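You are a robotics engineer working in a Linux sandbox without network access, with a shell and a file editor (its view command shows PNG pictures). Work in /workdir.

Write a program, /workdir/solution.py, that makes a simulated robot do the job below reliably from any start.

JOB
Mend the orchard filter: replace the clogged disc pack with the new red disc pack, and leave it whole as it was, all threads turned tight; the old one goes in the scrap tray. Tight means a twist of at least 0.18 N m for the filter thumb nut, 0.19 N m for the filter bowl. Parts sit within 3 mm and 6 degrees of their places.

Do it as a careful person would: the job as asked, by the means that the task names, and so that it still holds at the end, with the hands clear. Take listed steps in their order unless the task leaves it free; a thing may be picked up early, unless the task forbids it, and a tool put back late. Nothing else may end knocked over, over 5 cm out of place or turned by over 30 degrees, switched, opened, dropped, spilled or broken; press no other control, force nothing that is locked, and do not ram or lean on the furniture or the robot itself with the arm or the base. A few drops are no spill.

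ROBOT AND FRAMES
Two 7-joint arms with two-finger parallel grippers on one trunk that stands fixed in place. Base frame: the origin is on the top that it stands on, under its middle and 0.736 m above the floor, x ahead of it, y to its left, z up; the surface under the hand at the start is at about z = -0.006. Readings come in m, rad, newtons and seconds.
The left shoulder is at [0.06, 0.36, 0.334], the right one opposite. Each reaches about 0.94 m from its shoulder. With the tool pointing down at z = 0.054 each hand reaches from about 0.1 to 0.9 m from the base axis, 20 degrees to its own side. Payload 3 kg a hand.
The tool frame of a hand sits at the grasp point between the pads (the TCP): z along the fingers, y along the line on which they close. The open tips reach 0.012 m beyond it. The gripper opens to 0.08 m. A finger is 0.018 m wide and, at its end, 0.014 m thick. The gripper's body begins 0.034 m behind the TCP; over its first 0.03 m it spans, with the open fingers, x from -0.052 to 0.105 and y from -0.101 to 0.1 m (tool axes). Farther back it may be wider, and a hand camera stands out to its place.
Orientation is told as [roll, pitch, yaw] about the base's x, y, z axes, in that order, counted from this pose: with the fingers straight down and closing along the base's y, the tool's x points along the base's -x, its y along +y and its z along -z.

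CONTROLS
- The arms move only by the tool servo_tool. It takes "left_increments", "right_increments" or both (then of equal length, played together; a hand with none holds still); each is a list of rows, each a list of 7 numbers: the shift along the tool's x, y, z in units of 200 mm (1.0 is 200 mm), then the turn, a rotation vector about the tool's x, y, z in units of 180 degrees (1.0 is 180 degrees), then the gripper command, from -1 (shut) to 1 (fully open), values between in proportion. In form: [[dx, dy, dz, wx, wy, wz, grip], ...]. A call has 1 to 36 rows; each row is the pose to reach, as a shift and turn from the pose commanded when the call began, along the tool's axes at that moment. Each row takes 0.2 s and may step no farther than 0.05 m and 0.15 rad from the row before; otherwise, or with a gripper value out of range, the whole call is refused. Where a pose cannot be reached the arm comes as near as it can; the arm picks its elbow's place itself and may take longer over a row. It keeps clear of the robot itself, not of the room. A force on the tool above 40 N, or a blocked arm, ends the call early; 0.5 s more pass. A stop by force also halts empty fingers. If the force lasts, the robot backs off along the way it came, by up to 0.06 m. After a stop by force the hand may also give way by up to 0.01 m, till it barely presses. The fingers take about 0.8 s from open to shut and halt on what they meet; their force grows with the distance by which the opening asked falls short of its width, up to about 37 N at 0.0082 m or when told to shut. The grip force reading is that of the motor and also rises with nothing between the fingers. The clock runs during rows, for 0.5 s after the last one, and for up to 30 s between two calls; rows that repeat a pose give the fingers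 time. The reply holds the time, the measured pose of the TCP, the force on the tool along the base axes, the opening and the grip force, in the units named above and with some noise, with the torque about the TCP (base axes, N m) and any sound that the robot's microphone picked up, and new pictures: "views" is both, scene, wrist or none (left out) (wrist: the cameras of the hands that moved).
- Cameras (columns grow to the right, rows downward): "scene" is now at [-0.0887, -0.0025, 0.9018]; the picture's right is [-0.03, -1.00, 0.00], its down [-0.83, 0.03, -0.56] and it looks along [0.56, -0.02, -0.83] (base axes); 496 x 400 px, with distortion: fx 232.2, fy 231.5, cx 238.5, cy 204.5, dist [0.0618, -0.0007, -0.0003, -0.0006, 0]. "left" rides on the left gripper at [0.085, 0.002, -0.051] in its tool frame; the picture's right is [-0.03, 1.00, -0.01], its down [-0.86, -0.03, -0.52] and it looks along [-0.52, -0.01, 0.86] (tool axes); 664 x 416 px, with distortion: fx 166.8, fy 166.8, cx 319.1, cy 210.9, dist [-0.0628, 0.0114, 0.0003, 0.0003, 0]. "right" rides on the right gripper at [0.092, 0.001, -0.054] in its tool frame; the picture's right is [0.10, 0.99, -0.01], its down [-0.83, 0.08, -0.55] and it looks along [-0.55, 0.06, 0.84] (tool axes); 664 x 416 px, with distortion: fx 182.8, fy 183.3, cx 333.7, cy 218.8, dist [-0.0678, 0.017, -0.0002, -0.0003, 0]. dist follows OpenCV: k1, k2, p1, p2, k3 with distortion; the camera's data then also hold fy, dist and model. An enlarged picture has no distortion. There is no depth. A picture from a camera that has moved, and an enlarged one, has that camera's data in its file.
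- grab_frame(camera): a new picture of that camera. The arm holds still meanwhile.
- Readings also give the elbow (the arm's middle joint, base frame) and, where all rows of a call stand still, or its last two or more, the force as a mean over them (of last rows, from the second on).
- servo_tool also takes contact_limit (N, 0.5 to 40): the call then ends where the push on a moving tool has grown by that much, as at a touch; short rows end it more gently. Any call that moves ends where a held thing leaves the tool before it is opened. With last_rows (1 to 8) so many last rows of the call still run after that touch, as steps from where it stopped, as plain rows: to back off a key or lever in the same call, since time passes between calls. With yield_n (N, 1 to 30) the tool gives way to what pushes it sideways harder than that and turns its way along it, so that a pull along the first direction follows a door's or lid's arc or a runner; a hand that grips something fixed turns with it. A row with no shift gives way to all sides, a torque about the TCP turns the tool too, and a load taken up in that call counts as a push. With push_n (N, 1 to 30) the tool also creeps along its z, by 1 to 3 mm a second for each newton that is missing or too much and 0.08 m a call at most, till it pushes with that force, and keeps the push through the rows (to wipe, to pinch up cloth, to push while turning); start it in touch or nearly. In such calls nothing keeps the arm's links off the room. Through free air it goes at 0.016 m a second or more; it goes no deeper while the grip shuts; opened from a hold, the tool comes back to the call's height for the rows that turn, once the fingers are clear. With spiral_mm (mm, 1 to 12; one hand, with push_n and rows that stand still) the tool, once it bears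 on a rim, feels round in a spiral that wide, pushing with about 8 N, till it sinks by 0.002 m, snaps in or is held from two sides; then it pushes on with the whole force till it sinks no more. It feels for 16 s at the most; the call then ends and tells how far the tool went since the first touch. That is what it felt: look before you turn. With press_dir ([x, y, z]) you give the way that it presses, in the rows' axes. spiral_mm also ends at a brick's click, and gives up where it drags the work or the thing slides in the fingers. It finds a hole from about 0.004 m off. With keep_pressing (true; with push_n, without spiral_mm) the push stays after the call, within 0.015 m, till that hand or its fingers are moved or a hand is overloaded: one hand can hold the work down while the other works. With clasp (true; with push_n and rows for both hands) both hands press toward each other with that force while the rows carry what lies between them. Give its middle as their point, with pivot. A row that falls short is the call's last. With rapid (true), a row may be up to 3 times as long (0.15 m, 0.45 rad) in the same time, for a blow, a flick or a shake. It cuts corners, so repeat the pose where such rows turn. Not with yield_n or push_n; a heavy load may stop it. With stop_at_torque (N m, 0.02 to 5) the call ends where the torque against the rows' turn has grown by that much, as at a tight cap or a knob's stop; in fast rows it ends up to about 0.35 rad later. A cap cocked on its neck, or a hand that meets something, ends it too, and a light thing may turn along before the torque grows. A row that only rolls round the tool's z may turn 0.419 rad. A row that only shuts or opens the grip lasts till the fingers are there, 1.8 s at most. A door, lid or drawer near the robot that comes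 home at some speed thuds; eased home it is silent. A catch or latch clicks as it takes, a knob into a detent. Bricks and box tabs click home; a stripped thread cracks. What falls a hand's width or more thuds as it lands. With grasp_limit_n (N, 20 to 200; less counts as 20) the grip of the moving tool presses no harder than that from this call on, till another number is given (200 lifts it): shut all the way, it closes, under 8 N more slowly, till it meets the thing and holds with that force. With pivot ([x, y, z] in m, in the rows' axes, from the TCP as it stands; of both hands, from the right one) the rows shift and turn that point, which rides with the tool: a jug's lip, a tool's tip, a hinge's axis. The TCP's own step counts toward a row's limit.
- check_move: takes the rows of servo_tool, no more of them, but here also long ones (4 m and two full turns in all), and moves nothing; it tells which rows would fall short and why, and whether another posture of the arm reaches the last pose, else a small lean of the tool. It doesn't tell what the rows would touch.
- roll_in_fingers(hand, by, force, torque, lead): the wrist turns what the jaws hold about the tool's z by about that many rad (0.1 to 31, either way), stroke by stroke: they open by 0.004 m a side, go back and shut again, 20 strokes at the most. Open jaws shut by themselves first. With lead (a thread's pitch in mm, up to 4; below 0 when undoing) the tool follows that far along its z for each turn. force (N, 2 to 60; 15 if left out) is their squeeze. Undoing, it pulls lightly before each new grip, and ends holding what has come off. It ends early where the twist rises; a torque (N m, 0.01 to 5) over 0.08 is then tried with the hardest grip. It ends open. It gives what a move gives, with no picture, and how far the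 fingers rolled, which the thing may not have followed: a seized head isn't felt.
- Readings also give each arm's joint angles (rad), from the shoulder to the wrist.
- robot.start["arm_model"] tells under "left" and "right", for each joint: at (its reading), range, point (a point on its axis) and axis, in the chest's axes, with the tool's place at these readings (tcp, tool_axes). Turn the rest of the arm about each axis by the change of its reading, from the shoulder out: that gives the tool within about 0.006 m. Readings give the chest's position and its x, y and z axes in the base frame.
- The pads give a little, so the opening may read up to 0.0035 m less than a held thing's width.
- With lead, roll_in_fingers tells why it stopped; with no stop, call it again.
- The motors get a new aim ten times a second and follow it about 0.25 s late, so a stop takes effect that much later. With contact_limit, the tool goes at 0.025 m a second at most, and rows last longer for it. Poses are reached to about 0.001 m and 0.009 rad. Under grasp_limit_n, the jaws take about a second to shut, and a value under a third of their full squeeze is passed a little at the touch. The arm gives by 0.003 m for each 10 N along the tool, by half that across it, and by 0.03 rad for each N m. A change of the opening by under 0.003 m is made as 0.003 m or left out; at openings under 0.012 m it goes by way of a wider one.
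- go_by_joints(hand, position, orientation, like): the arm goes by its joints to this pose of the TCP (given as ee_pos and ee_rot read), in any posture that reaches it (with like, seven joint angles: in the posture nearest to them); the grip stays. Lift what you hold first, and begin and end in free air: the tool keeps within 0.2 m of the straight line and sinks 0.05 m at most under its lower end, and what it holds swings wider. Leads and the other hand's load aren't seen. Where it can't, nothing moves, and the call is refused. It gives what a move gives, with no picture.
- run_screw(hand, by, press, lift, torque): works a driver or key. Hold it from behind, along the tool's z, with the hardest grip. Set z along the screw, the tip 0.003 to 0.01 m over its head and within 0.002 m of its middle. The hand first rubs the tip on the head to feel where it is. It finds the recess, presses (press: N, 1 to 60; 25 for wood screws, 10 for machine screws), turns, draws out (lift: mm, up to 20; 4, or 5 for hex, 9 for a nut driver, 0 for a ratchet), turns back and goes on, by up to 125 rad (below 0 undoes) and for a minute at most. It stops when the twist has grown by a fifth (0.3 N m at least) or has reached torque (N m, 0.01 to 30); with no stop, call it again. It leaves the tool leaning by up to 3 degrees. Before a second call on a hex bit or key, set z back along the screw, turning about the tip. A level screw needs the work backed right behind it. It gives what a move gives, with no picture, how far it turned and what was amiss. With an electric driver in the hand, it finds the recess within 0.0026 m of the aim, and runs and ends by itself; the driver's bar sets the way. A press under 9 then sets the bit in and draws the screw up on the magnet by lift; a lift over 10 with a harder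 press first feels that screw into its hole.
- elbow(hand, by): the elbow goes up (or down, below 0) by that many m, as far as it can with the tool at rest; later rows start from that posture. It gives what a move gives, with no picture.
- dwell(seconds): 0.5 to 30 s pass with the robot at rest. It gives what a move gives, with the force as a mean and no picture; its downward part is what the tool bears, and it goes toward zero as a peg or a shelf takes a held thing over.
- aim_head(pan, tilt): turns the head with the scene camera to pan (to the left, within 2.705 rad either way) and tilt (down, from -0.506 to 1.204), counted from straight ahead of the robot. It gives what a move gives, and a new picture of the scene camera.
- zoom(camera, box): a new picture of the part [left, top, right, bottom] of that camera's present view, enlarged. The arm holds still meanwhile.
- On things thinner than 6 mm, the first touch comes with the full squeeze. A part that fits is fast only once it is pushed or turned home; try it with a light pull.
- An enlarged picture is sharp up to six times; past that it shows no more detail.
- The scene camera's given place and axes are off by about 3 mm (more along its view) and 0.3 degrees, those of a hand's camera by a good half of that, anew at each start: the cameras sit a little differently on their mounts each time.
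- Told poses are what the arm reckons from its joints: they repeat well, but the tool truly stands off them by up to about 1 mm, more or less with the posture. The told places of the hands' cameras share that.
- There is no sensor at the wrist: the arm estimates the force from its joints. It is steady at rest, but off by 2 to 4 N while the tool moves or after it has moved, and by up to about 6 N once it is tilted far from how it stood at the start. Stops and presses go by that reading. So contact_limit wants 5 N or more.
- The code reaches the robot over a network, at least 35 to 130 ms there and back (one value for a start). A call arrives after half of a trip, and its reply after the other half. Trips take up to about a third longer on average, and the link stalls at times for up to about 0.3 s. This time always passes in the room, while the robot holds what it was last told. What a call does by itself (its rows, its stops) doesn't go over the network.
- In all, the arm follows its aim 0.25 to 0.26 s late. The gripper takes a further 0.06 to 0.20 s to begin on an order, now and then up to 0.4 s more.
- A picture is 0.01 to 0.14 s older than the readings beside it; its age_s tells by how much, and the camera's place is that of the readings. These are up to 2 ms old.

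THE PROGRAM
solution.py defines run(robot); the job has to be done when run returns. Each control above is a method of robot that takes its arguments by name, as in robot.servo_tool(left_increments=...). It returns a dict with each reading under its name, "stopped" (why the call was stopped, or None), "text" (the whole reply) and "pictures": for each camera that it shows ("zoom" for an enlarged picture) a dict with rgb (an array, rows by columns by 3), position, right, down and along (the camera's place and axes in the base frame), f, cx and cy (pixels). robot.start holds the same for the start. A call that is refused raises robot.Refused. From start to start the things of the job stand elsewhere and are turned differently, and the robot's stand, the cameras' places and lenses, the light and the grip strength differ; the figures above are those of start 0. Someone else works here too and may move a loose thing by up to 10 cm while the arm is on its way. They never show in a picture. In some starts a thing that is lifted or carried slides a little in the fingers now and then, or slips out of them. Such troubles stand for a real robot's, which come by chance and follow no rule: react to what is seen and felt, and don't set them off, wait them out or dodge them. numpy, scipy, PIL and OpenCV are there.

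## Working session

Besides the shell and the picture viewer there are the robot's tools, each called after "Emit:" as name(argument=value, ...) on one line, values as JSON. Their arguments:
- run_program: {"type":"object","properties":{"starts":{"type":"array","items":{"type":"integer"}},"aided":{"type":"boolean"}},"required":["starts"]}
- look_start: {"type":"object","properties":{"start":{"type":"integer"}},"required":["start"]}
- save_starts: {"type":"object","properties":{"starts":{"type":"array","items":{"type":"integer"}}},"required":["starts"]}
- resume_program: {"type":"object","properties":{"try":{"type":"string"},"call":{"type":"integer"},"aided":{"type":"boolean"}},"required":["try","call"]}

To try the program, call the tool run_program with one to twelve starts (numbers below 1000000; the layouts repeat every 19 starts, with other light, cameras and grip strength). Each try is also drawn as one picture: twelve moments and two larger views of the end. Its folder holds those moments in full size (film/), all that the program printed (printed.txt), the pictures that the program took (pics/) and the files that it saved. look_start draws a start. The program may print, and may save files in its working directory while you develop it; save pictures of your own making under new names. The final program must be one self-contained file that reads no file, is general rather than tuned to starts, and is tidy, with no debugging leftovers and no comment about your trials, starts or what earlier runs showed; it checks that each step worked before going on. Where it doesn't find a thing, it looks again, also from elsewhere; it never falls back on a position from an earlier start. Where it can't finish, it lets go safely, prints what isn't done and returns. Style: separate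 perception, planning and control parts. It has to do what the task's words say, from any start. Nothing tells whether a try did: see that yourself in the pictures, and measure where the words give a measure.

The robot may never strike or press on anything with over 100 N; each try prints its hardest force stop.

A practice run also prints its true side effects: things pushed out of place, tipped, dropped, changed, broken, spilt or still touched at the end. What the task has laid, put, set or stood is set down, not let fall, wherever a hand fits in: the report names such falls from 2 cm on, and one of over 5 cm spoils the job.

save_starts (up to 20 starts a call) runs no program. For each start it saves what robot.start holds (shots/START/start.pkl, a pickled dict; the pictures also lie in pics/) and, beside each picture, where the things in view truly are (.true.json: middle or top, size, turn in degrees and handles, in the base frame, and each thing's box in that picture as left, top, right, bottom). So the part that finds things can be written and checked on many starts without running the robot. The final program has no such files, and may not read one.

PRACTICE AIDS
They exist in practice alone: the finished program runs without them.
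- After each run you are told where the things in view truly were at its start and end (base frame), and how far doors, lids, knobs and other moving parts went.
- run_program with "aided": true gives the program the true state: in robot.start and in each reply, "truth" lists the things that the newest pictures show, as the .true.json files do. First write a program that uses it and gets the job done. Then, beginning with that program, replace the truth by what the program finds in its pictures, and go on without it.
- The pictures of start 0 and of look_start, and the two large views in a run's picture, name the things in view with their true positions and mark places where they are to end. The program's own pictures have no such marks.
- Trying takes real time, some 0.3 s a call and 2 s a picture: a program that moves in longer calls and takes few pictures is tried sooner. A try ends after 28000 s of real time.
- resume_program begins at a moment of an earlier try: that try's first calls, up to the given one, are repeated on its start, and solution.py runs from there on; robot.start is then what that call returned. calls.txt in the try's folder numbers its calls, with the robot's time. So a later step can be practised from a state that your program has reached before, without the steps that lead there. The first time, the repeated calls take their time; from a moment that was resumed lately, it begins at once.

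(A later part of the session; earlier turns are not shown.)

```bash
cd /workdir && cat src/50_plan.py
```

```text
# ==================================================================================================
# Planning
#
# The fingers always close along a level line, so a yaw and a tilt tell how the tool is turned.
# The hand camera sits behind the fingers, as seen along the yaw. A positive tilt raises it and
# swings the palm ahead.
# ==================================================================================================

FINGERS_DOWN = np.diag([-1.0, 1.0, -1.0])
SHOULDER = np.array([0.06, -0.36, 0.334])
SIDE_TILT = 42 * DEGREE         # lets the spindle pass between the palm and the camera
LYING_TILT = 70 * DEGREE        # stands a part up that was taken as it lay on its side
VIEW_TILT = 30 * DEGREE         # makes the hand camera look straight down
WRIST_RANGE = (-3.45, 1.9)      # of the last joint, short of its stops
FIRST_TURN = 1.5                # that a part is turned into its thread before it is let go
WIDE_OPEN = 0.08
PLAY = 0.016                    # by which the fingers open wider than a part
CLEARANCE = 0.03                # from everything while the hand travels
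MARGINS = (0.005, 0.015, 0.03, 0.045)
YAWS = np.arange(0, 360, 15) * DEGREE
TILTS = np.arange(2, 90, 4) * DEGREE
LOOKOUTS = np.array([(0.55, -0.3, 0), (0.6, -0.05, 0), (0.45, 0.15, 0), (0.25, 0.15, 0),
                     (0.35, -0.05, 0), (0.33, -0.3, 0)])

HAND = np.vstack([box_skin(*extent, 0.025) for extent in (
    ((-0.022, 0.022), (-0.102, 0.102), (-0.10, -0.033)),
    ((-0.055, -0.02), (-0.04, 0.04), (-0.08, -0.042)),
    ((0.02, 0.118), (-0.025, 0.025), (-0.095, -0.046)),
    ((-0.048, 0.048), (-0.048, 0.048), (-0.27, -0.11)))])

# Balls round the forearm: how far up from the wrist and how far out along the wrist's axis.
FOREARM = ((0, 0.06), (0, -0.06), (0.1, 0.05), (0.1, -0.05), (0.2, 0), (0.3, 0), (0.39, 0))


def tool_pose(place, yaw, tilt):
    return Pose(place, turn(yaw * UP) @ turn(tilt * Y) @ FINGERS_DOWN)


def yaw_of(tool):
    """The tool's yaw, counted so that the wrist can turn from any yaw straight to any other."""
    middle = bearing(tool.p - SHOULDER) - np.mean(WRIST_RANGE)
    return middle + math.remainder(bearing(tool.R[:, 1]) - math.pi / 2 - middle, 2 * math.pi)


def tilt_of(tool):
    return math.atan2(tool.R[2, 0], -tool.R[2, 2])


def tilt_in(hold):
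    """The tool's tilt at which a part that is held so stands upright."""
    return math.atan2(hold.axis[0], -hold.axis[2])


def is_makeshift(hold):
    """Tells whether a part is held by its faces, or far from its origin."""
    return abs(hold.axis[1]) > 0.7 or np.linalg.norm(hold.p) > 0.04


def span(part, hold):
    """How far apart the fingers are on a part that is held so."""
    return part.waist if is_makeshift(hold) else part.width


def glide(start, end, step=0.04):
    """Poses that lead from start to end, close enough together to be the rows of a move."""
    first, last = (np.array([*tool.p, yaw_of(tool), tilt_of(tool)]) for tool in (start, end))
    change = last - first
    length, angle = np.linalg.norm(change[:3]), np.linalg.norm(change[3:])
    count = math.ceil(max(length / step, angle / 0.125, 1))
    return [tool_pose(v[:3], *v[3:]) for v in np.linspace(first, last, count + 1)[1:]]


def sweep(start, end):
    """Poses that lead straight from start to end while turning the shorter way round."""
    shift, rotation = start.step_to(end)
    shares = np.linspace(0, 1, 41)[1:]
    return [start @ Pose(share * shift, turn(share * rotation)) for share in shares]


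def helix(start, axis, angle, pitch):
    """Poses that screw the tool down by the angle, about the vertical through a place."""
    return [Pose(axis - a * pitch / (2 * math.pi) * UP, turn(-a * UP)) @ start.shifted(-axis)
            for a in np.linspace(0, angle, math.ceil(angle / 0.125) + 1)[1:]]


def distinct(tools):
    """The tool poses, without those that are much like an earlier one."""
    given = []
    for tool in tools:
        if not any(tool.is_near(other, 0.02, 0.2) for other in given):
            given.append(tool)
            yield tool


def cheapest(costs, count=None):
    """The indices of the lowest finite costs, in rising order."""
    return [k for k in np.argsort(costs)[:count] if np.isfinite(costs[k])]


def fingers(opening):
    """Points over both fingers, in the tool's frame."""
    finger = np.vstack([box_skin((-0.009, 0.009), (0, 0.014), (-0.008, 0.012), 0.02),
                        box_skin((-0.011, 0.011), (0.008, 0.027), (-0.033, -0.015), 0.025)])
    return np.vstack([(finger + opening / 2 * Y) * [1, side, 1] for side in (-1, 1)])


def forearm_skin(wrist, elbow, hinge):
    """Points over the wrist and forearm, for arrays of wrist and elbow places and wrist axes."""
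    along = unit(elbow - wrist)
    centres = np.stack([wrist + up * along + out * hinge for up, out in FOREARM], axis=1)
    return around(centres[:, :, None], 0.065).reshape(len(wrist), -1, 3)


def arm_at(tools):
    """For each tool pose roughly: points over wrist and forearm, and the strain (1 at a limit)."""
    p, R = np.array([tool.p for tool in tools]), np.array([tool.R for tool in tools])
    along = R[:, :, 2]
    flange = p - 0.207 * along
    elbow = SHOULDER + 0.35 * (flange - SHOULDER) * [1, 1, 0] + 0.25 * UP
    hinge = unit(np.cross(along, elbow - flange))
    inward = np.cross(hinge, along)
    wrist = flange + 0.088 * inward
    roll = np.arctan2(np.sum(R[:, :, 0] * hinge, axis=1), np.sum(R[:, :, 0] * inward, axis=1))
    roll = (roll - np.mean(WRIST_RANGE) + math.pi) % (2 * math.pi) - math.pi
    bend = np.arctan2(*(np.sum((elbow - wrist) * way, axis=1) for way in (inward, -along)))
    strains = [np.abs(roll) / 2.5, np.abs(np.linalg.norm(wrist - SHOULDER, axis=1) - 0.48) / 0.21,
               np.abs(bend - 1.3) / 1.1]
    return forearm_skin(wrist, elbow, hinge), np.max(strains, axis=0)


class Linkage:
    """The joints of an arm, by which its postures along a path are foreseen."""

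    def __init__(self, model, chest):
        self.at, self.axes = np.array(model["at"]), np.array(model["axis"])
        self.points = np.add(model["point"], chest)
        self.tool = Pose(np.add(model["tcp"], chest), np.transpose(model["tool_axes"]))

    def posture(self, angles):
        """At these angles: a point on each joint, the axis of each joint, and the tool's pose."""
        link, points, axes = Pose(), [], []
        for point, axis, angle in zip(self.points, self.axes, angles - self.at):
            link = link @ Pose(point, turn(angle * axis)) @ Pose(-point)
            points.append(link @ point)
            axes.append(link.R @ axis)
        return np.array(points), np.array(axes), link @ self.tool

    def follow(self, angles, path):
        """The angles at each pose of the path, if the joints always turn as little as they can."""
        for goal in path:
            for _ in range(3):
                points, axes, tool = self.posture(angles)
                rates = np.hstack([np.cross(axes, tool.p - points), axes])
                error = np.hstack([tool.R @ step for step in tool.step_to(goal)])
                angles = angles + rates @ np.linalg.solve(rates.T @ rates + 1e-4 * np.eye(6), error)
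            yield angles

    def skins(self, series):
        """For each set of angles, points over the wrist and forearm."""
        points, axes, _ = map(np.array, zip(*map(self.posture, series)))
        return forearm_skin(points[:, 5], points[:, 3], axes[:, 5])


class Bench:
    """Where everything stands, and what room that leaves the arm."""

    def __init__(self):
        self.places = {}        # the pose of each thing that is known and not on the spindle
        self.stack = [CLOGGED, YELLOW, BLUE, COLLAR, NUT, BOWL]
        self.clutter = np.zeros(GRID.shape[:2])
        self.on_table = np.zeros(GRID.shape[:2], bool)

    @property
    def table(self):
        return self.places[HEAD].p[2] if HEAD in self.places else 0.0

    def under(self, pose):
        """The spot of the table under a pose."""
        return pose.at_height(self.table).p

    def seat_height(self, part):
        """How high over the table the part stands in the stack, or would stand on top of it."""
        below = itertools.takewhile(lambda other: other is not part, self.stack)
        stacked = STACK_SEAT + sum(other.foot + other.top for other in below)
        return BOWL_SEAT if part is BOWL else stacked

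    def seat(self, part):
        return Pose(self.places[HEAD].p + (self.seat_height(part) + part.foot) * UP)

    def tilt_for(self, part):
        """The tilt that the hand needs to hold the part at its seat."""
        over_tcp = SPINDLE_TIP - (self.seat_height(part) + part.foot + part.grip)
        return SIDE_TILT if over_tcp > 0.028 else 0.0

    def lift_for(self, part):
        """The lift from its seat that leaves the part well over the spindle and the nut."""
        return max(0.05, SPINDLE_TIP + 0.015 - self.seat_height(part))

    def shift_filter(self, shift):
        self.places[HEAD] = self.places[HEAD].shifted(shift)

    def on_spindle(self, pose):
        return apart(pose.p, self.places[HEAD].p) < 0.025

    def in_tray(self, pose):
        return bool(np.all(np.abs(self.places[TRAY].inverse() @ pose.p) < (0.058, 0.043, TRAY_RIM)))

    def everything(self):
        if HEAD not in self.places:
            return self.places
        seats = {part: self.seat(part) for part in self.stack}
        return {**self.places, SPINDLE: self.places[HEAD], **seats}

    def relief(self, without=(), margin=0.0, headroom=0.0):
        """For each cell, the greatest height within the margin, with headroom over known things."""
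        heights = (self.table + self.clutter).astype(np.float32)
        for thing, pose in self.everything().items():
            for corners in [] if thing in without else thing.bulk:
                covered = filled(heights.shape, np.dstack(cells_of(pose @ corners)[::-1]))
                top = (pose @ corners)[..., 2].max() + headroom
                heights[covered] = np.maximum(heights[covered], top)
        width = 2 * round(margin / CELL) + 1
        return cv2.dilate(heights, cv2.getStructuringElement(cv2.MORPH_ELLIPSE, (width, width)))

    def gaps(self, tools, extra, without, margins):
        """For each margin and tool pose, the least height of the arm over what is under it."""
        body = np.vstack([HAND, extra])
        points = np.concatenate([[tool @ body for tool in tools], arm_at(tools)[0]], axis=1)
        cells = cells_of(points)
        return np.array([np.min(points[..., 2] - self.relief(without, margin)[cells], axis=1)
                         for margin in margins])

    def costs(self, tools, opening, without=()):
        """How cramped and awkward each tool pose is; infinite where the arm has no room for it."""
        room = np.sum(self.gaps(tools, fingers(opening), without, MARGINS) > 0, axis=0)
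        strain = arm_at(tools)[1]
        return np.where((room > 0) & (strain < 1.15), 2 * strain ** 3 + 6 * 0.4 ** room, np.inf)

    def ranked(self, tools, opening, without=(), costs=0.0):
        """Those of the tool poses that the arm has room for, the best first."""
        return [tools[k] for k in cheapest(costs + self.costs(tools, opening, without))]

    def clears(self, linkage, angles, path):
        """Tells whether along the path the wrist stays bent and the forearm clear of everything.

        Where it starts out short of that, it is enough that it gets no worse.
        """
        series = np.array([angles, *linkage.follow(angles, path)])
        points = linkage.skins(series)
        heights = self.relief((), MARGINS[0], headroom=0.015)
        gaps = np.min(points[..., 2] - heights[cells_of(points)], axis=1)
        bends = series[:, 5]
        return gaps.min() > min(0, gaps[0] - 0.005) and bends.min() > min(0.1, bends[0] - 0.2)

    def routes(self, start, end, extra, keep_low):
        """Paths up from start, over everything between and down to end: a roomy and a tight one."""
        across = [start.at_height(end.p[2]), *glide(start.at_height(end.p[2]), end, 0.03)]
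        roomy, tight = end.p[2] + CLEARANCE - self.gaps(across, extra, (), (CLEARANCE, MARGINS[0]))
        tight[3:-3] = roomy[3:-3]
        for needs in (roomy, tight):
            needs = ndimage.maximum_filter1d([start.p[2], *needs, end.p[2]], 3)[1:-1]
            rising, falling = np.maximum.accumulate(needs), np.maximum.accumulate(needs[::-1])[::-1]
            hump = np.minimum(rising, falling)
            heights = hump if keep_low else np.full_like(hump, hump.max())
            stops = [start, *(tool.at_height(z) for tool, z in zip(across, heights)), end]
            yield [tool for a, b in itertools.pairwise(stops) for tool in glide(a, b)]
            keep_low = True

    def _grips(self, part, pose, tilt):
        if pose.lean < 5 * DEGREE:
            tools = [tool_pose(pose.p + part.grip * UP, yaw * DEGREE, tilt)
                     for yaw in range(0, 360, 5)]
        else:
            ends = (1,) if part is BOWL or pose.lean < 60 * DEGREE else (1, -1)
            tools = [tool_pose(pose.p + part.grip * axis, bearing(side * axis),
                               tilt + side * math.acos(axis[2]))
                     for axis in np.outer(ends, pose.axis) for side in (1, -1)]
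        return [tool.at_height(max(tool.p[2], self.table + 0.014 + 0.006 * math.sin(tool.lean)))
                for tool in tools]

    def grips(self, part, pose, *tilts):
        """Tool poses for taking the part, such that it stands upright at one of the tilts."""
        tools = [tool for tilt in tilts for tool in self._grips(part, pose, tilt)]
        without = [part, SPINDLE, *self.stack] if self.on_spindle(pose) else [part]
        return self.ranked(tools, part.width + PLAY, without,
                           2 * np.repeat(tilts, len(tools) // len(tilts)))

    def makeshift_grips(self, part, pose):
        """Tool poses for taking a lying part by its faces, or the fallen bowl round its middle."""
        if pose.lean < (45 if part is BOWL else 80) * DEGREE:
            return []
        axes = (pose.axis, -pose.axis)
        if part is BOWL:
            short, ways = 0.004, [(bearing(axis), -math.asin(axis[2])) for axis in axes]
        else:
            short = part.width / 3
            ways = [(bearing(axis) + math.pi / 2, tilt) for axis in axes for tilt in TILTS]
        tools = [tool_pose(middle_of(part, pose), *way) @ Pose(-short * UP) for way in ways]
        return self.ranked(tools, part.waist + PLAY, [part])

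    def way_out(self, part, pose):
        """The level shift that takes a cornered part into more room, with the least in its way."""
        shifts = polygon(0.05, 24)
        swept = corners_of(part, pose) + np.linspace(0, shifts, 8)[:, :, None]
        hindered = self.relief([part])[cells_of(swept)] > swept[..., 2] + 0.004
        room = self.access()[cells_of(middle_of(part, pose) + shifts)]
        return shifts[np.argmax(room - 10 * hindered.mean(axis=(0, 2)))]

    def touches(self, part, pose, shift):
        """Tool poses with the shut fingers on top of the part and room to slide it by the shift."""
        crown = crown_of(part, pose)
        tools = [tool_pose(crown, yaw, tilt) @ Pose([math.copysign(0.007, tilt), 0, -0.012])
                 for yaw in YAWS for tilt in np.arange(-36, 61, 8) * DEGREE]
        later = self.costs([tool.shifted(shift) for tool in tools], 0, [part])
        return self.ranked(tools, 0, [part], later)

    def views(self, place, height, extra):
        """Tool poses from which the hand camera looks down on the place."""
        over = place + height * UP
        tools = [tool_pose(over + 0.05 * heading(yaw), yaw, VIEW_TILT) for yaw in YAWS]
        lifts = np.maximum(0, 0.03 - self.gaps(tools, extra, (), [0.03])[0])
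        return self.ranked([tool.shifted(lift * UP) for tool, lift in zip(tools, lifts)], WIDE_OPEN,
                           costs=10 * lifts)

    def fittings(self, part, hold):
        """Tool poses that hold the part at its seat in the filter."""
        foot = self.seat(part).p - part.foot * UP
        tools = [setting(part, hold, yaw, tilt_in(hold)).shifted(foot) for yaw in YAWS]
        if part.pitch:
            least = bearing(foot - SHOULDER) - WRIST_RANGE[1] + 1.5 * FIRST_TURN
            tools = [tool for tool in tools if yaw_of(tool) > least]
        return self.ranked(tools, part.width + PLAY, [SPINDLE, *self.stack])

    def access(self):
        """For each cell, from how many sides the hand gets down to the table round it (0 to 1)."""
        spots = GRID[4::8, 4::8] + (self.table + 0.04) * UP
        tools = [tool_pose(spot, yaw, 0) for spot in spots.reshape(-1, 3) for yaw in YAWS[::3]]
        sides = np.isfinite(self.costs(tools, WIDE_OPEN)).reshape(*spots.shape[:2], -1)
        share = cv2.resize(sides.mean(axis=2), self.on_table.shape[::-1]) * self.on_table
        return ndimage.gaussian_filter(share, 0.06 / CELL)

    def parkings(self, part, hold):
        """Tool poses that stand the part out of the way, with room to take it for its seat."""
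        free = depth_in(self.relief() < self.table + 0.001)
        edge = depth_in(self.on_table)
        costs = 3 * apart(GRID, self.places[HEAD].p) + 15 * np.maximum(0, 0.11 - edge)
        costs += 3 * (1 - self.access())
        for thing, pose in self.places.items():
            if thing is not BOARD:
                berth = 0.22 if BOWL in (part, thing) else 0.1
                costs += 20 * np.maximum(0, berth - apart(GRID, pose.p))
        girth = apart(corners_of(part, Pose()), 0).max()
        roomy = (free > girth + 0.022) & (edge > girth + 0.025)
        costs = np.where(roomy, costs, np.inf)[::4, ::4].ravel()
        likely = np.argsort(costs)[:240]
        spots = GRID[::4, ::4].reshape(-1, 3)[likely] + self.table * UP
        grips = [tool_pose(spot + (part.foot + part.grip) * UP, yaw, self.tilt_for(part))
                 for spot in spots for yaw in YAWS[::2]]
        taking = self.costs(grips, part.width + PLAY).reshape(len(spots), -1).min(axis=1)
        costs = costs[likely] + taking / 2
        best = cheapest(costs, 120)
        return self._settings(part, hold, spots[best], costs[best]) if best else []

    def layings(self, part, hold):
        """Tool poses that lay the part on its side, with room to take it properly from there."""
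        free = depth_in(self.on_table & (self.relief() < self.table + 0.001))
        spots = GRID[::6, ::6][free[::6, ::6] > 0.04] + self.table * UP
        ways, corners = [setting(part, hold, yaw, 0) for yaw in YAWS[::2]], corners_of(part, hold)
        tools = [way.shifted(spot) for way in ways for spot in spots
                 if free[cells_of(way @ corners + spot)].min() > 0.025]
        if not tools:
            return []
        grips = [grip for tool in tools for grip in self._grips(part, tool @ hold, LYING_TILT)]
        taking = self.costs(grips, part.width + PLAY).reshape(len(tools), -1).min(axis=1)
        return self.ranked(tools, part.waist + PLAY, costs=2 * taking)

    def scrappings(self, part, hold):
        """Tool poses that set the part down in the tray."""
        offsets = lattice((2, 1, 0), 1) * [0.014, 0.012, 0]
        return self._settings(part, hold, self.places[TRAY] @ (offsets + TRAY_FLOOR * UP),
                              40 * apart(offsets, 0))

    def _settings(self, part, hold, spots, costs):
        """Tool poses that set the part on the spots: flat if there is room, else on its rim."""
        tools = []
        for slant in (0,) if part is BOWL else (0, 8, 16, 24, 36, 48):
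            tilts = {tilt_in(hold) + sign * slant * DEGREE for sign in (-1, 1)}
            ways = [setting(part, hold, yaw, tilt) for yaw in YAWS[::2] for tilt in tilts]
            tools += self.ranked([way.shifted(spot) for spot in spots for way in ways],
                                 part.width + PLAY, costs=np.repeat(costs, len(ways)))
            if len(tools) > 100:
                break
        return tools


def setting(part, hold, yaw, tilt):
    """The tool pose that puts the held part over the origin, with its lowest point at height 0."""
    tool = tool_pose(np.zeros(3), yaw, tilt)
    foot = tool @ hold @ (-part.foot * UP)
    return tool.shifted(-np.array([*foot[:2], corners_of(part, tool @ hold)[:, 2].min()]))
```

```bash
cd /workdir && cat src/70_control.py
```

```text
# ==================================================================================================
# Control
# ==================================================================================================

TOUCH = 6           # N, at which a careful move ends
HOVER = 0.05
ATTEMPTS = 9
STAY = (np.zeros(3), np.zeros(3))
ASIDE = tool_pose([0.40, -0.60, 0.42], 0, 0)
IDLE = tool_pose([-0.04, 0.85, 0.45], 100 * DEGREE, 0)


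class Trouble(Exception):
    """A step has not worked out."""


class NoRoom(Trouble):
    """The arm can take none of the poses that would serve."""


class Arm:
    """Moves one arm and keeps its latest readings."""

    def __init__(self, robot, side):
        self.robot, self.side = robot, side
        self.reply = robot.start
        self.linkage = Linkage(robot.start["arm_model"][side], robot.start["chest position"])
        self.aim = self.pose        # the pose last commanded
        self.opening = WIDE_OPEN    # the opening last commanded

    def reading(self, name):
        return self.reply[f"{self.side}_{name}"]

    @property
    def pose(self):
        turned = Rotation.from_euler("xyz", self.reading("ee_rot")).as_matrix()
        return Pose(self.reading("ee_pos"), turned @ FINGERS_DOWN)

    @property
    def on_aim(self):
        return self.aim.is_near(self.pose, 0.008, 0.04)

    @property
    def angles(self):
        return np.array(self.reading("joint angles"))

    @property
    def wrist(self):
        return self.angles[6]

    def _rows(self, steps):
        grip = 2 * self.opening / WIDE_OPEN - 1
        rows = [[*shift / 0.2, *rotation / math.pi, grip] for shift, rotation in steps]
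        return {f"{self.side}_increments": np.array(rows).tolist()}

    def _play(self, steps, **options):
        """Plays steps from the aim, and tells whether they all ran."""
        self.reply = self.robot.servo_tool(**self._rows(steps), **options)
        stopped = self.reply["stopped"] or ""
        shift, rotation = steps[-1]
        self.aim = self.aim @ Pose(shift, turn(rotation))
        if not stopped and not self.on_aim:
            self.reply = self.robot.dwell(seconds=0.5)
        if not stopped and self.on_aim:
            return True
        self.aim = self.aim.at_height(self.pose.p[2]) if "row's line" in stopped else self.pose
        if "left the tool" in stopped:
            raise Trouble("a part slipped out of the fingers")
        return False

    def follow(self, path, **options):
        """Moves through the poses, and tells whether it got to the end."""
        return all(self._play(self.aim.steps_along(path[k:k + 22]), **options)
                   for k in range(0, len(path), 22))

    def can_follow(self, path):
        stride = math.ceil(len(path) / 36)
        rows = self._rows(self.aim.steps_along(path[::-stride][::-1]))
        return f"{self.side} hand would fall short" not in self.robot.check_move(**rows)

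    def travel(self, path):
        if not self.follow(path):
            raise Trouble("the arm was held up")

    def move(self, tool, step=0.02):
        self.travel(glide(self.aim, tool, step))

    def rise(self, height):
        self.move(self.aim.shifted(height * UP))

    def feel_to(self, z, limit=TOUCH):
        """Moves straight up or down to that height, and tells whether a touch ended it sooner."""
        goal = self.aim.at_height(z)
        near = goal.shifted(np.clip(self.aim.p[2] - z, 0, 0.01) * UP)
        path = glide(self.aim, near, 0.005) + glide(near, goal, 0.002)
        return not self.follow(path, contact_limit=limit)

    def wiggle_down(self):
        """Feels round for a hole while pressing down, and presses into it."""
        self._play([STAY, STAY], push_n=2 * TOUCH, spiral_mm=3,
                   press_dir=(-UP @ self.aim.R).tolist())
        self.aim = self.pose

    def wipe(self, shift):
        """From a touch, presses down a little and moves by a level shift as far as goes easily."""
        start = self.aim.shifted(-0.0015 * UP)
        self.follow([start, *glide(start, start.shifted(shift), 0.005)], contact_limit=4 * TOUCH)

    def centre(self, place, point=(0, 0, 0)):
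        """Works off the arm's slack until a point in the tool's frame is right over the place."""
        for gain in (1.0, 0.6, 0.5, 0.5):
            error = (place - self.pose @ point) * LEVEL
            if np.linalg.norm(error) < 0.00035:
                break
            self.move(self.aim.shifted(gain * error))

    def keep_elbow_up(self):
        if abs(self.angles[2]) > 0.7:
            self.reply = self.robot.elbow(hand=self.side, by=0.1)
            self.aim = self.pose

    def untangle(self):
        """Goes up and then aside by the joints, back into the kind of posture it started in."""
        self.move(self.aim.at_height(ASIDE.p[2]))
        self.reply = self.robot.go_by_joints(
            hand=self.side, position=ASIDE.p.tolist(), orientation=[0, 0, 0],
            like=self.robot.start[f"{self.side}_joint angles"])
        self.aim = self.pose

    def roll(self, angle, pitch=0.0, **options):
        """Turns about the tool's z, following a thread, and tells whether it got to the end."""
        angles = np.linspace(0, angle, math.ceil(abs(angle) / 0.4 + 0.01) + 1)[1:]
        return self._play([(a * pitch / (2 * math.pi) * UP, a * UP) for a in angles], **options)

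    def mean_twist(self, angle):
        """Turns in small steps and gives the mean of the torque readings, as each is rough."""
        twists = []
        for _ in range(10):
            self.roll(angle / 10)
            twists.append(self.reading("torque")[2])
        return np.mean(twists)

    def open_to(self, opening):
        self.opening = opening
        self.rest()

    def rest(self):
        self._play([STAY])

    def holds(self, width):
        return self.opening == 0 and abs(self.reading("grip_width") - width + 0.001) < 0.004


class Eyes:
    """Takes enlarged pictures and makes up for the cameras' being off their told places."""

    def __init__(self, robot, arm):
        self.robot, self.arm = robot, arm
        self.scene_camera = Camera(robot.start["pictures"]["scene"])
        self.hand_camera = Camera(robot.start["pictures"][arm.side])
        self.hand_camera.pose = arm.pose.inverse() @ self.hand_camera.pose
        self.mount = self.hand_camera.pose      # where the hand camera truly sits on the tool
        self.scene_error = np.zeros(3)

    def from_head(self, points):
        reply = self.robot.zoom(camera="scene", box=self.scene_camera.box_round(points))
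        picture = Picture(reply["pictures"]["zoom"])
        picture.pose = picture.pose.shifted(-self.scene_error)
        picture.balance()
        return picture

    def from_hand(self, points):
        self.arm.rest()
        box = self.hand_camera.box_round(self.arm.pose.inverse() @ points)
        picture = Picture(self.robot.zoom(camera=self.arm.side, box=box)["pictures"]["zoom"])
        picture.pose = self.arm.pose @ self.mount
        return picture

    def calibrate(self):
        """Finds out where the hand camera sits by a look at the open fingers."""
        picture = self.from_hand(self.arm.pose @ block(rectangle(0.02, 0.115), -0.01, 0.012))
        pads = find_pads(picture, self.arm.pose)
        if pads is not None:
            self.mount = pads.inverse() @ self.mount
        return pads is not None
```

```bash
cd /workdir && cat src/80_job.py
```

```text
class Job:
    """The steps of the repair. Each checks its outcome and raises Trouble where that is wrong."""

    def __init__(self, robot):
        self.troubles = (Trouble, robot.Refused)
        self.arm, self.idle_arm = Arm(robot, "right"), Arm(robot, "left")
        self.eyes = Eyes(robot, self.arm)
        self.bench = Bench()
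        self.overview = None    # the latest from the head
        self.load = None        # the part in the fingers
        self.hold = None        # its pose in the tool's frame
        self.missed = []        # tool poses that the arm was held up on its way to

    def steps(self):
        """The whole job, as a series of what is to be done and the call that does it."""
        yield "find the filter and the tray", self.get_ready
        taken_off = []
        while (part := self.bench.stack[-1]) is not CLOGGED:
            yield f"take the {part.name} off", partial(self.remove, part)
            taken_off.append(part)
        yield "put the clogged pack in the tray", self.discard
        for part in (RED, *reversed(taken_off)):
            yield f"fit the {part.name}", partial(self.install, part)
        yield "leave the clogged pack in the tray", self.check_tray

    def shortcomings(self):
        """What is not yet where it belongs, in words."""
        places = self.bench.places
        if not (CLOGGED in places and TRAY in places and self.bench.in_tray(places[CLOGGED])):
            yield "the clogged pack is not in the tray"
        for part in (RED, YELLOW, BLUE, COLLAR, NUT, BOWL):
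            if part not in self.bench.stack:
                yield f"the {part.name} is not on the filter"

    def persist(self, step):
        """Does the step, trying anew after a trouble."""
        for left in reversed(range(ATTEMPTS)):
            try:
                return step()
            except self.troubles as trouble:
                with suppress(*self.troubles):
                    self.recover(trouble)
                if not left:
                    raise
                print(f"Trying again, since {trouble}.")

    def recover(self, trouble):
        """Notes where a part was lost, and frees the hand unless it carries one."""
        if self.load and not self.holds(self.load):
            self.bench.places[self.load] = resting(self.load, self.bench.under(self.arm.pose))
            self.load = None
        if not self.load:
            self.let_go()
            if isinstance(trouble, NoRoom):
                self.arm.untangle()

    # ---- getting about ----

    def holds(self, part):
        return self.arm.holds(span(part, self.hold))

    def burden(self):
        """Points over the fingers and what they hold, in the tool's frame."""
        points = fingers(self.arm.reading("grip_width"))
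        return np.vstack([points, corners_of(self.load, self.hold)]) if self.load else points

    def approach(self, tools, lift=0.0, ahead=0.0):
        """Returns the first tool pose that is in reach, having gone so far over and ahead of it."""
        self.arm.keep_elbow_up()
        choices = list(itertools.islice(distinct(tools), 40))
        choices.sort(key=lambda tool: sum(tool.is_near(other, 0.05, 0.5) for other in self.missed))
        for tool in choices:
            over = tool.shifted(lift * UP)
            end = over.shifted(ahead * heading(yaw_of(tool)))
            for path in self.bench.routes(self.arm.aim, end, self.burden(), bool(self.load)):
                whole = path + glide(end, over) + glide(over, tool)
                if (self.bench.clears(self.arm.linkage, self.arm.angles, whole)
                        and self.arm.can_follow(whole)):
                    if self.arm.follow(path):
                        return tool
                    self.missed.append(tool)
                    self.arm.rise(HOVER)
                    raise Trouble("the arm was held up")
        raise NoRoom("the arm has no room to get there")

    def grasp(self, part, pose, tool):
        """Comes down on the part from over it and shuts the fingers."""
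        self.arm.move(tool.at_height(self.arm.aim.p[2]))
        if self.arm.feel_to(tool.p[2], 1.5 * TOUCH) and self.arm.pose.p[2] > tool.p[2] + 0.002:
            raise Trouble(f"something is in the way of the fingers at the {part.name}")
        self.arm.centre(tool.p)
        self.hold = self.arm.pose.inverse() @ pose
        self.shut_on(part)

    def shut_on(self, part):
        self.arm.open_to(0)
        if not self.holds(part):
            raise Trouble(f"the fingers missed the {part.name}")

    def let_go(self):
        """Opens the fingers and lifts them clear."""
        if self.arm.opening == 0:
            self.arm.open_to(min(WIDE_OPEN, self.arm.reading("grip_width") + PLAY))
        self.load = None
        if self.arm.aim.p[2] < TALLEST:
            self.arm.rise(HOVER)

    # ---- looking ----

    def look_from_head(self):
        self.approach([ASIDE])
        return Overview(self.eyes.from_head(TABLE_AREA), self.bench.table)

    def look_from_above(self, place):
        self.approach(self.bench.views(place, 0.26, self.burden()))
        return Overview(self.eyes.from_hand(place + polygon(0.17, 8)), self.bench.table)

    def overviews(self, place):
        """Looks for something from over the place, then from the head, then from all round."""
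        yield self.look_from_above(place)
        yield self.look_from_head()
        for spot in sorted(LOOKOUTS, key=lambda spot: apart(spot, place)):
            yield self.look_from_above(spot)

    def survey(self):
        """Notes where the filter, the tray and everything that could be in the way stands."""
        self.overview = self.look_from_head()
        places = self.bench.places
        for thing in (HEAD, BOARD, TRAY):
            pose = self.overview.find_flat(thing, places.get(thing))
            for spot in [] if thing is BOARD else LOOKOUTS:
                pose = pose or self.look_from_above(spot).find_flat(thing, places.get(thing))
            if pose is None and thing is not BOARD:
                raise Trouble(f"the {thing.name} is not to be seen")
            if pose and (thing not in places or apart(pose.p, places[thing].p) > 0.008):
                places[thing] = pose
            if thing in places:
                self.overview.explain(thing, places[thing])
        self.note_clutter()

    def note_clutter(self):
        for thing, pose in self.bench.everything().items():
            self.overview.explain(thing, pose)
        self.bench.clutter, self.bench.on_table = self.overview.clutter(), self.overview.on_table

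    def look_at(self, part, pose):
        """A picture from the hand of the part, if it is at or near that pose."""
        return self.eyes.from_hand(around(corners_of(part, pose)[:, None], 0.012))

    def see_seated(self, part, reach=0.009):
        """Goes over the part's seat and returns the part's pose there, or None."""
        self.arm.open_to(part.width + PLAY)
        seat = self.bench.seat(part)
        grips = self.bench.grips(part, seat, self.bench.tilt_for(part))
        self.approach(grips, self.bench.lift_for(part))
        guess = seat.p + part.thread / 2 * UP
        return find_upright(self.eyes.from_hand(around(guess, 0.024 + reach)), part, guess, reach)

    def see_filter(self):
        """Checks from beside it that the filter stands where it is thought to."""
        head = self.bench.places[HEAD]
        picture = self.eyes.from_hand(around(head.p + SPINDLE_TIP * UP, 0.03))
        if self.bench.stack:
            top = self.bench.stack[-1]
            pose = find_upright(picture, top, self.bench.seat(top).p, 0.009)
        else:
            pose = find_spindle(picture, head)
        if pose is None:
            self.survey()
            raise Trouble("the filter is not where it stood")
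        if apart(pose.p, head.p) > 0.0025:
            self.bench.shift_filter((pose.p - head.p) * LEVEL)

    def see_load(self):
        """Measures how the part sits in the fingers; if it sits badly, it is put down."""
        part, hold = self.load, None
        if not is_makeshift(self.hold):
            picture = self.look_at(part, self.arm.pose @ self.hold)
            hold = find_held(picture, part, self.arm.pose, self.hold)
        if not self.holds(part):
            raise Trouble(f"the {part.name} is no longer in the fingers")
        if hold is None:
            self.park(part)
            raise Trouble(f"the {part.name} did not sit well in the fingers")
        self.hold = hold

    def see_loose(self, part):
        """The pose of a loose part under the hand, or None if it is no longer there."""
        last = self.bench.places[part]
        return find_loose(self.look_at(part, last), part, spot_under(part, last))

    def see_near(self, part, spot):
        """Goes to look at the spot and returns the pose of the loose part there, or None."""
        views = self.bench.views(spot, part.foot + 0.1, self.burden())
        self.approach(views, ahead=0.04 + 0.4 * part.foot)
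        pose = find_loose(self.eyes.from_hand(spot + polygon(part.foot + 0.05, 8)), part, spot)
        return pose if pose and not self.bench.on_spindle(pose) else None

    def guesses(self, part):
        """Spots to look for a loose part: where it was last, then wherever it seems to show."""
        last = self.bench.places.get(part)
        if last:
            yield spot_under(part, last)
        for overview in self.overviews(self.bench.under(last or self.bench.places[HEAD])):
            for pose in overview.sightings(part, 3):
                yield self.bench.under(pose)

    def is_on_filter(self, part):
        """Tells whether the part is on the filter; one that is lost may have fallen onto it."""
        head = self.bench.places[HEAD]
        loose = part is not self.load and part not in self.bench.stack
        near = apart(self.bench.places.get(part, head).p, head.p) < 0.06
        if loose and near and self.see_seated(part):
            self.bench.places.pop(part, None)
            self.bench.stack.append(part)
        return part in self.bench.stack

    # ---- the steps ----

    def get_ready(self):
        """Parks the idle arm, surveys the table and trues both cameras up."""
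        self.idle_arm.rest()
        self.idle_arm.travel(sweep(self.idle_arm.aim, IDLE))
        self.arm.open_to(WIDE_OPEN)
        self.bench = Bench()
        self.survey()
        for spot in LOOKOUTS:
            self.approach(self.bench.views(spot, 0.26, self.burden()))
            if self.eyes.calibrate():
                break
        bowl = self.see_seated(BOWL, reach=0.024)
        if bowl is None:
            raise Trouble("the bowl is not to be seen on the filter")
        error = self.bench.seat(BOWL).p - bowl.p
        self.eyes.scene_error += error * LEVEL
        self.bench.places = {HEAD: self.bench.places[HEAD].shifted(-error)}
        self.survey()
        for pose in self.overview.sightings(RED, 1):
            self.bench.places[RED] = resting(RED, self.bench.under(pose))
            self.note_clutter()

    def remove(self, part):
        self.take(part)
        self.park(part)

    def discard(self):
        self.take(CLOGGED)
        way_out = self.arm.aim
        try:
            tool = self.approach(self.bench.scrappings(CLOGGED, self.hold), HOVER)
        except NoRoom:
            self.park(CLOGGED)
            raise
        self.set_down(CLOGGED, tool)
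        pose = self.see_loose(CLOGGED)
        self.approach([way_out])
        self.survey()
        if pose is None or not self.bench.in_tray(pose):
            raise Trouble("the clogged pack does not lie in the tray")

    def check_tray(self):
        self.survey()
        if not any(map(self.bench.in_tray, self.overview.sightings(CLOGGED, 3))):
            self.discard()

    def install(self, part):
        if not self.is_on_filter(part):
            self.fetch(part)
            self.put_on(part)
        if part.pitch:
            self.screw_on(part)
        offset = self.see_fitted(part).p - self.bench.seat(part).p
        if np.any(np.abs(offset) > (0.005, 0.005, 0.002)):
            self.take_off(part)
            raise Trouble(f"the {part.name} was not down on its seat")

    # ---- handling the parts ----

    def see_fitted(self, part):
        """The pose of a part that has been put on; it counts as lost if it is not there."""
        pose = self.see_seated(part)
        if pose is None:
            self.survey()
            self.bench.places[part] = resting(self.bench.stack.pop(), self.bench.places[HEAD].p)
            raise Trouble(f"the {part.name} is not to be seen on the filter")
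        return pose

    def take(self, part):
        if self.is_on_filter(part):
            self.take_off(part)
        elif self.load is not part:
            self.pick_up(part)
        self.see_load()

    def fetch(self, part):
        """Gets hold of a loose part in the way that its seat calls for."""
        tilt = self.bench.tilt_for(part)
        for _ in range(3):
            if self.load is not part:
                self.pick_up(part, tilt)
            self.see_load()
            if abs(tilt_in(self.hold) - tilt) < 6 * DEGREE:
                return
            self.park(part)
        raise Trouble(f"the hand gets no good hold of the {part.name}")

    def grasp_seated(self, part, pose):
        if part.pitch or apart(pose.p, self.bench.places[HEAD].p) > 0.003:
            self.bench.shift_filter((pose.p - self.bench.places[HEAD].p) * LEVEL)
        self.grasp(part, pose, Pose(pose @ (part.grip * UP), self.arm.aim.R))

    def take_off(self, part):
        """Takes the topmost part off the filter and lifts it clear of the spindle."""
        pose = self.see_seated(part)
        if pose is None:
            self.survey()
            raise Trouble(f"the {part.name} is not to be seen on the filter")
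        if part is COLLAR and CLOGGED in self.bench.stack:
            self.bench.shift_filter((pose.p - self.bench.seat(part).p) * UP)
            packs = around(self.bench.seat(self.bench.stack[1]).p, 0.05)
            self.bench.stack[:3] = read_packs(self.eyes.from_hand(packs), self.bench.places[HEAD])
        hover = self.arm.aim.p[2]
        self.grasp_seated(part, pose)
        if part.pitch:
            self.unscrew(part)
        self.load = self.bench.stack.pop()
        if self.arm.feel_to(hover, 2 * TOUCH):
            self.bench.stack.append(part)
            self.load = None
            raise Trouble(f"the {part.name} did not come up freely")

    def reach_for(self, part, pose, tilt):
        """Goes over a loose part, with that tilt if there is room, and looks at it once more.

        Returns the tool pose for taking it, or None if it is not there.
        """
        for _ in range(2):
            planned = self.bench.places[part] = pose
            self.note_clutter()
            grips = self.bench.grips(part, pose, tilt) + self.bench.grips(part, pose, *TILTS)
            try:
                tool = self.approach(grips + self.bench.makeshift_grips(part, pose), HOVER)
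            except NoRoom:
                self.slide_out(part)
                return None
            pose = self.see_loose(part)
            if pose is None:
                return None
            if apart(pose.p, planned.p) < 0.006 and abs(pose.axis @ planned.axis) > math.cos(0.07):
                break
        upended = part is not BOWL and pose.axis @ tool.axis > 0
        self.bench.places[part] = pose @ Pose(R=turn(math.pi * X * upended))
        return tool.shifted(pose.p - planned.p)

    def slide_out(self, part):
        """Draws a cornered part out under the fingertips, if a second look shows it there."""
        pose = self.bench.places[part]
        shift = self.bench.way_out(part, pose)
        tool = self.approach(self.bench.touches(part, pose, shift), 1.5 * HOVER)
        seen = self.see_loose(part)
        if seen and apart(seen.p, pose.p) < 0.006:
            self.arm.open_to(0)
            if self.arm.feel_to(tool.p[2] - 0.006):
                self.arm.wipe(shift)
                self.bench.places[part] = pose.shifted(shift)
            raise Trouble(f"the {part.name} had to be slid into the open")

    def seek(self, part, tilt):
        """Finds a loose part and goes over it. Returns the tool pose for taking it."""
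        for spot in self.guesses(part):
            with suppress(NoRoom):
                pose = self.see_near(part, spot)
                if pose and (tool := self.reach_for(part, pose, tilt)):
                    return tool
            self.bench.places.pop(part, None)
        raise NoRoom(f"the {part.name} is not to be found within reach")

    def pick_up(self, part, tilt=0.0):
        self.arm.open_to(part.width + PLAY)
        tool = self.seek(part, tilt)
        pose = self.bench.places[part]
        if is_makeshift(tool.inverse() @ pose):
            self.arm.open_to(part.waist + PLAY)
        self.grasp(part, pose, tool)
        self.load = part
        del self.bench.places[part]
        self.arm.rise(HOVER)

    def set_down(self, part, tool):
        """Lowers the part from over that tool pose until it stands, and lets go of it."""
        if not self.arm.feel_to(tool.p[2] - 0.008) or self.arm.pose.p[2] > tool.p[2] + 0.01:
            self.missed.append(tool)
            self.arm.rise(HOVER)
            self.survey()
            raise Trouble(f"the {part.name} found no footing")
        self.bench.places[part] = self.arm.pose @ self.hold
        self.let_go()

    def park(self, part):
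        choose = self.bench.layings if is_makeshift(self.hold) else self.bench.parkings
        self.set_down(part, self.approach(choose(part, self.hold), 0.04))

    def put_on(self, part):
        """Slips the held part over the spindle, down to its seat or into its thread."""
        fittings = self.bench.fittings(part, self.hold)
        self.approach(fittings, self.bench.lift_for(part) + 0.01, ahead=0.06)
        self.see_filter()
        foot = self.bench.seat(part).p - part.foot * UP
        over_tip = (SPINDLE_TIP + 0.008 - self.bench.seat_height(part)) * UP
        tool = setting(part, self.hold, yaw_of(self.arm.aim), tilt_in(self.hold)).shifted(foot)
        self.arm.move(tool.at_height(self.arm.aim.p[2]))
        self.see_load()
        tool = setting(part, self.hold, yaw_of(self.arm.aim), tilt_in(self.hold)).shifted(foot)
        self.arm.move(tool.shifted(over_tip), 0.008)
        self.arm.centre(foot, self.hold @ (-part.foot * UP))
        depth = tool.p[2] + part.thread
        self.arm.feel_to(depth - 0.005)
        if self.arm.pose.p[2] > depth + 0.0015:
            self.arm.wiggle_down()
        if self.arm.pose.p[2] > depth + 0.0025:
            raise Trouble(f"the {part.name} caught on its way down")
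        if part.pitch:
            self.arm.travel(helix(self.arm.aim, self.arm.aim @ self.hold.p, FIRST_TURN, part.pitch))
            if self.follows_pull():
                raise Trouble(f"the {part.name} has not taken its thread")
        self.bench.stack.append(part)
        self.let_go()

    # ---- the threads ----

    def regrip(self, part, wrist):
        """Lets go, turns the wrist to that angle and grips anew."""
        self.arm.open_to(part.width + 0.01)
        self.arm.roll(wrist - self.arm.wrist)
        self.shut_on(part)

    def follows_pull(self):
        """Tells whether what is in the fingers comes up under a light pull."""
        before = self.arm.aim
        if not self.arm.feel_to(before.p[2] + 0.007):
            return True
        self.arm.move(before)
        return False

    def unscrew(self, part):
        """Turns the part back, stroke by stroke, until it follows a light pull."""
        seated = self.bench.seat(part).p[2] + part.grip
        while self.arm.aim.p[2] < seated + 2 * part.thread:
            if not self.arm.roll(WRIST_RANGE[0] - self.arm.wrist, part.pitch):
                raise Trouble(f"the {part.name} does not turn")
            if self.arm.aim.p[2] > seated + 0.5 * part.thread and self.follows_pull():
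                return
            self.regrip(part, WRIST_RANGE[1])
        raise Trouble(f"the {part.name} does not come off")

    def screw_on(self, part):
        """Turns the part on, stroke by stroke, until it is tight."""
        self.grasp_seated(part, self.see_fitted(part))
        seated = self.bench.seat(part).p[2] + part.grip
        for _ in range(round(2.5 * part.thread / part.pitch)):
            pitch = part.pitch if self.arm.aim.p[2] > seated - 0.001 else 0.0
            free = self.arm.roll(WRIST_RANGE[1] - self.arm.wrist, pitch, stop_at_torque=0.25)
            home = (not free or not pitch) and self.arm.aim.p[2] < seated + 0.003
            if home and self.tighten(part):
                return self.let_go()
            self.regrip(part, WRIST_RANGE[0])
        raise Trouble(f"the {part.name} does not get tight")

    def tighten(self, part):
        """Turns on slowly, and tells whether that took on average the twist that is asked for."""
        self.arm.open_to(part.width + 0.01)
        self.arm.roll(WRIST_RANGE[0] + 1 - self.arm.wrist)
        unloaded = self.arm.mean_twist(1.0)
        self.shut_on(part)
        return self.arm.mean_twist(1.0) - unloaded >= part.twist

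    def finish(self):
        """Puts down whatever is in the fingers and takes the hand away."""
        if self.load:
            self.park(self.load)
        self.approach([ASIDE])


def run(robot):
    job = Job(robot)
    for what, step in job.steps():
        try:
            job.persist(step)
        except job.troubles as trouble:
            print(f"Could not {what}, since {trouble}.")
            for shortcoming in job.shortcomings():
                print(f"Not done: {shortcoming}.")
            break
    else:
        print("The filter is mended, and the clogged pack is in the tray.")
    try:
        job.persist(job.finish)
    except job.troubles as trouble:
        print(f"The hand is not clear, since {trouble}.")
```

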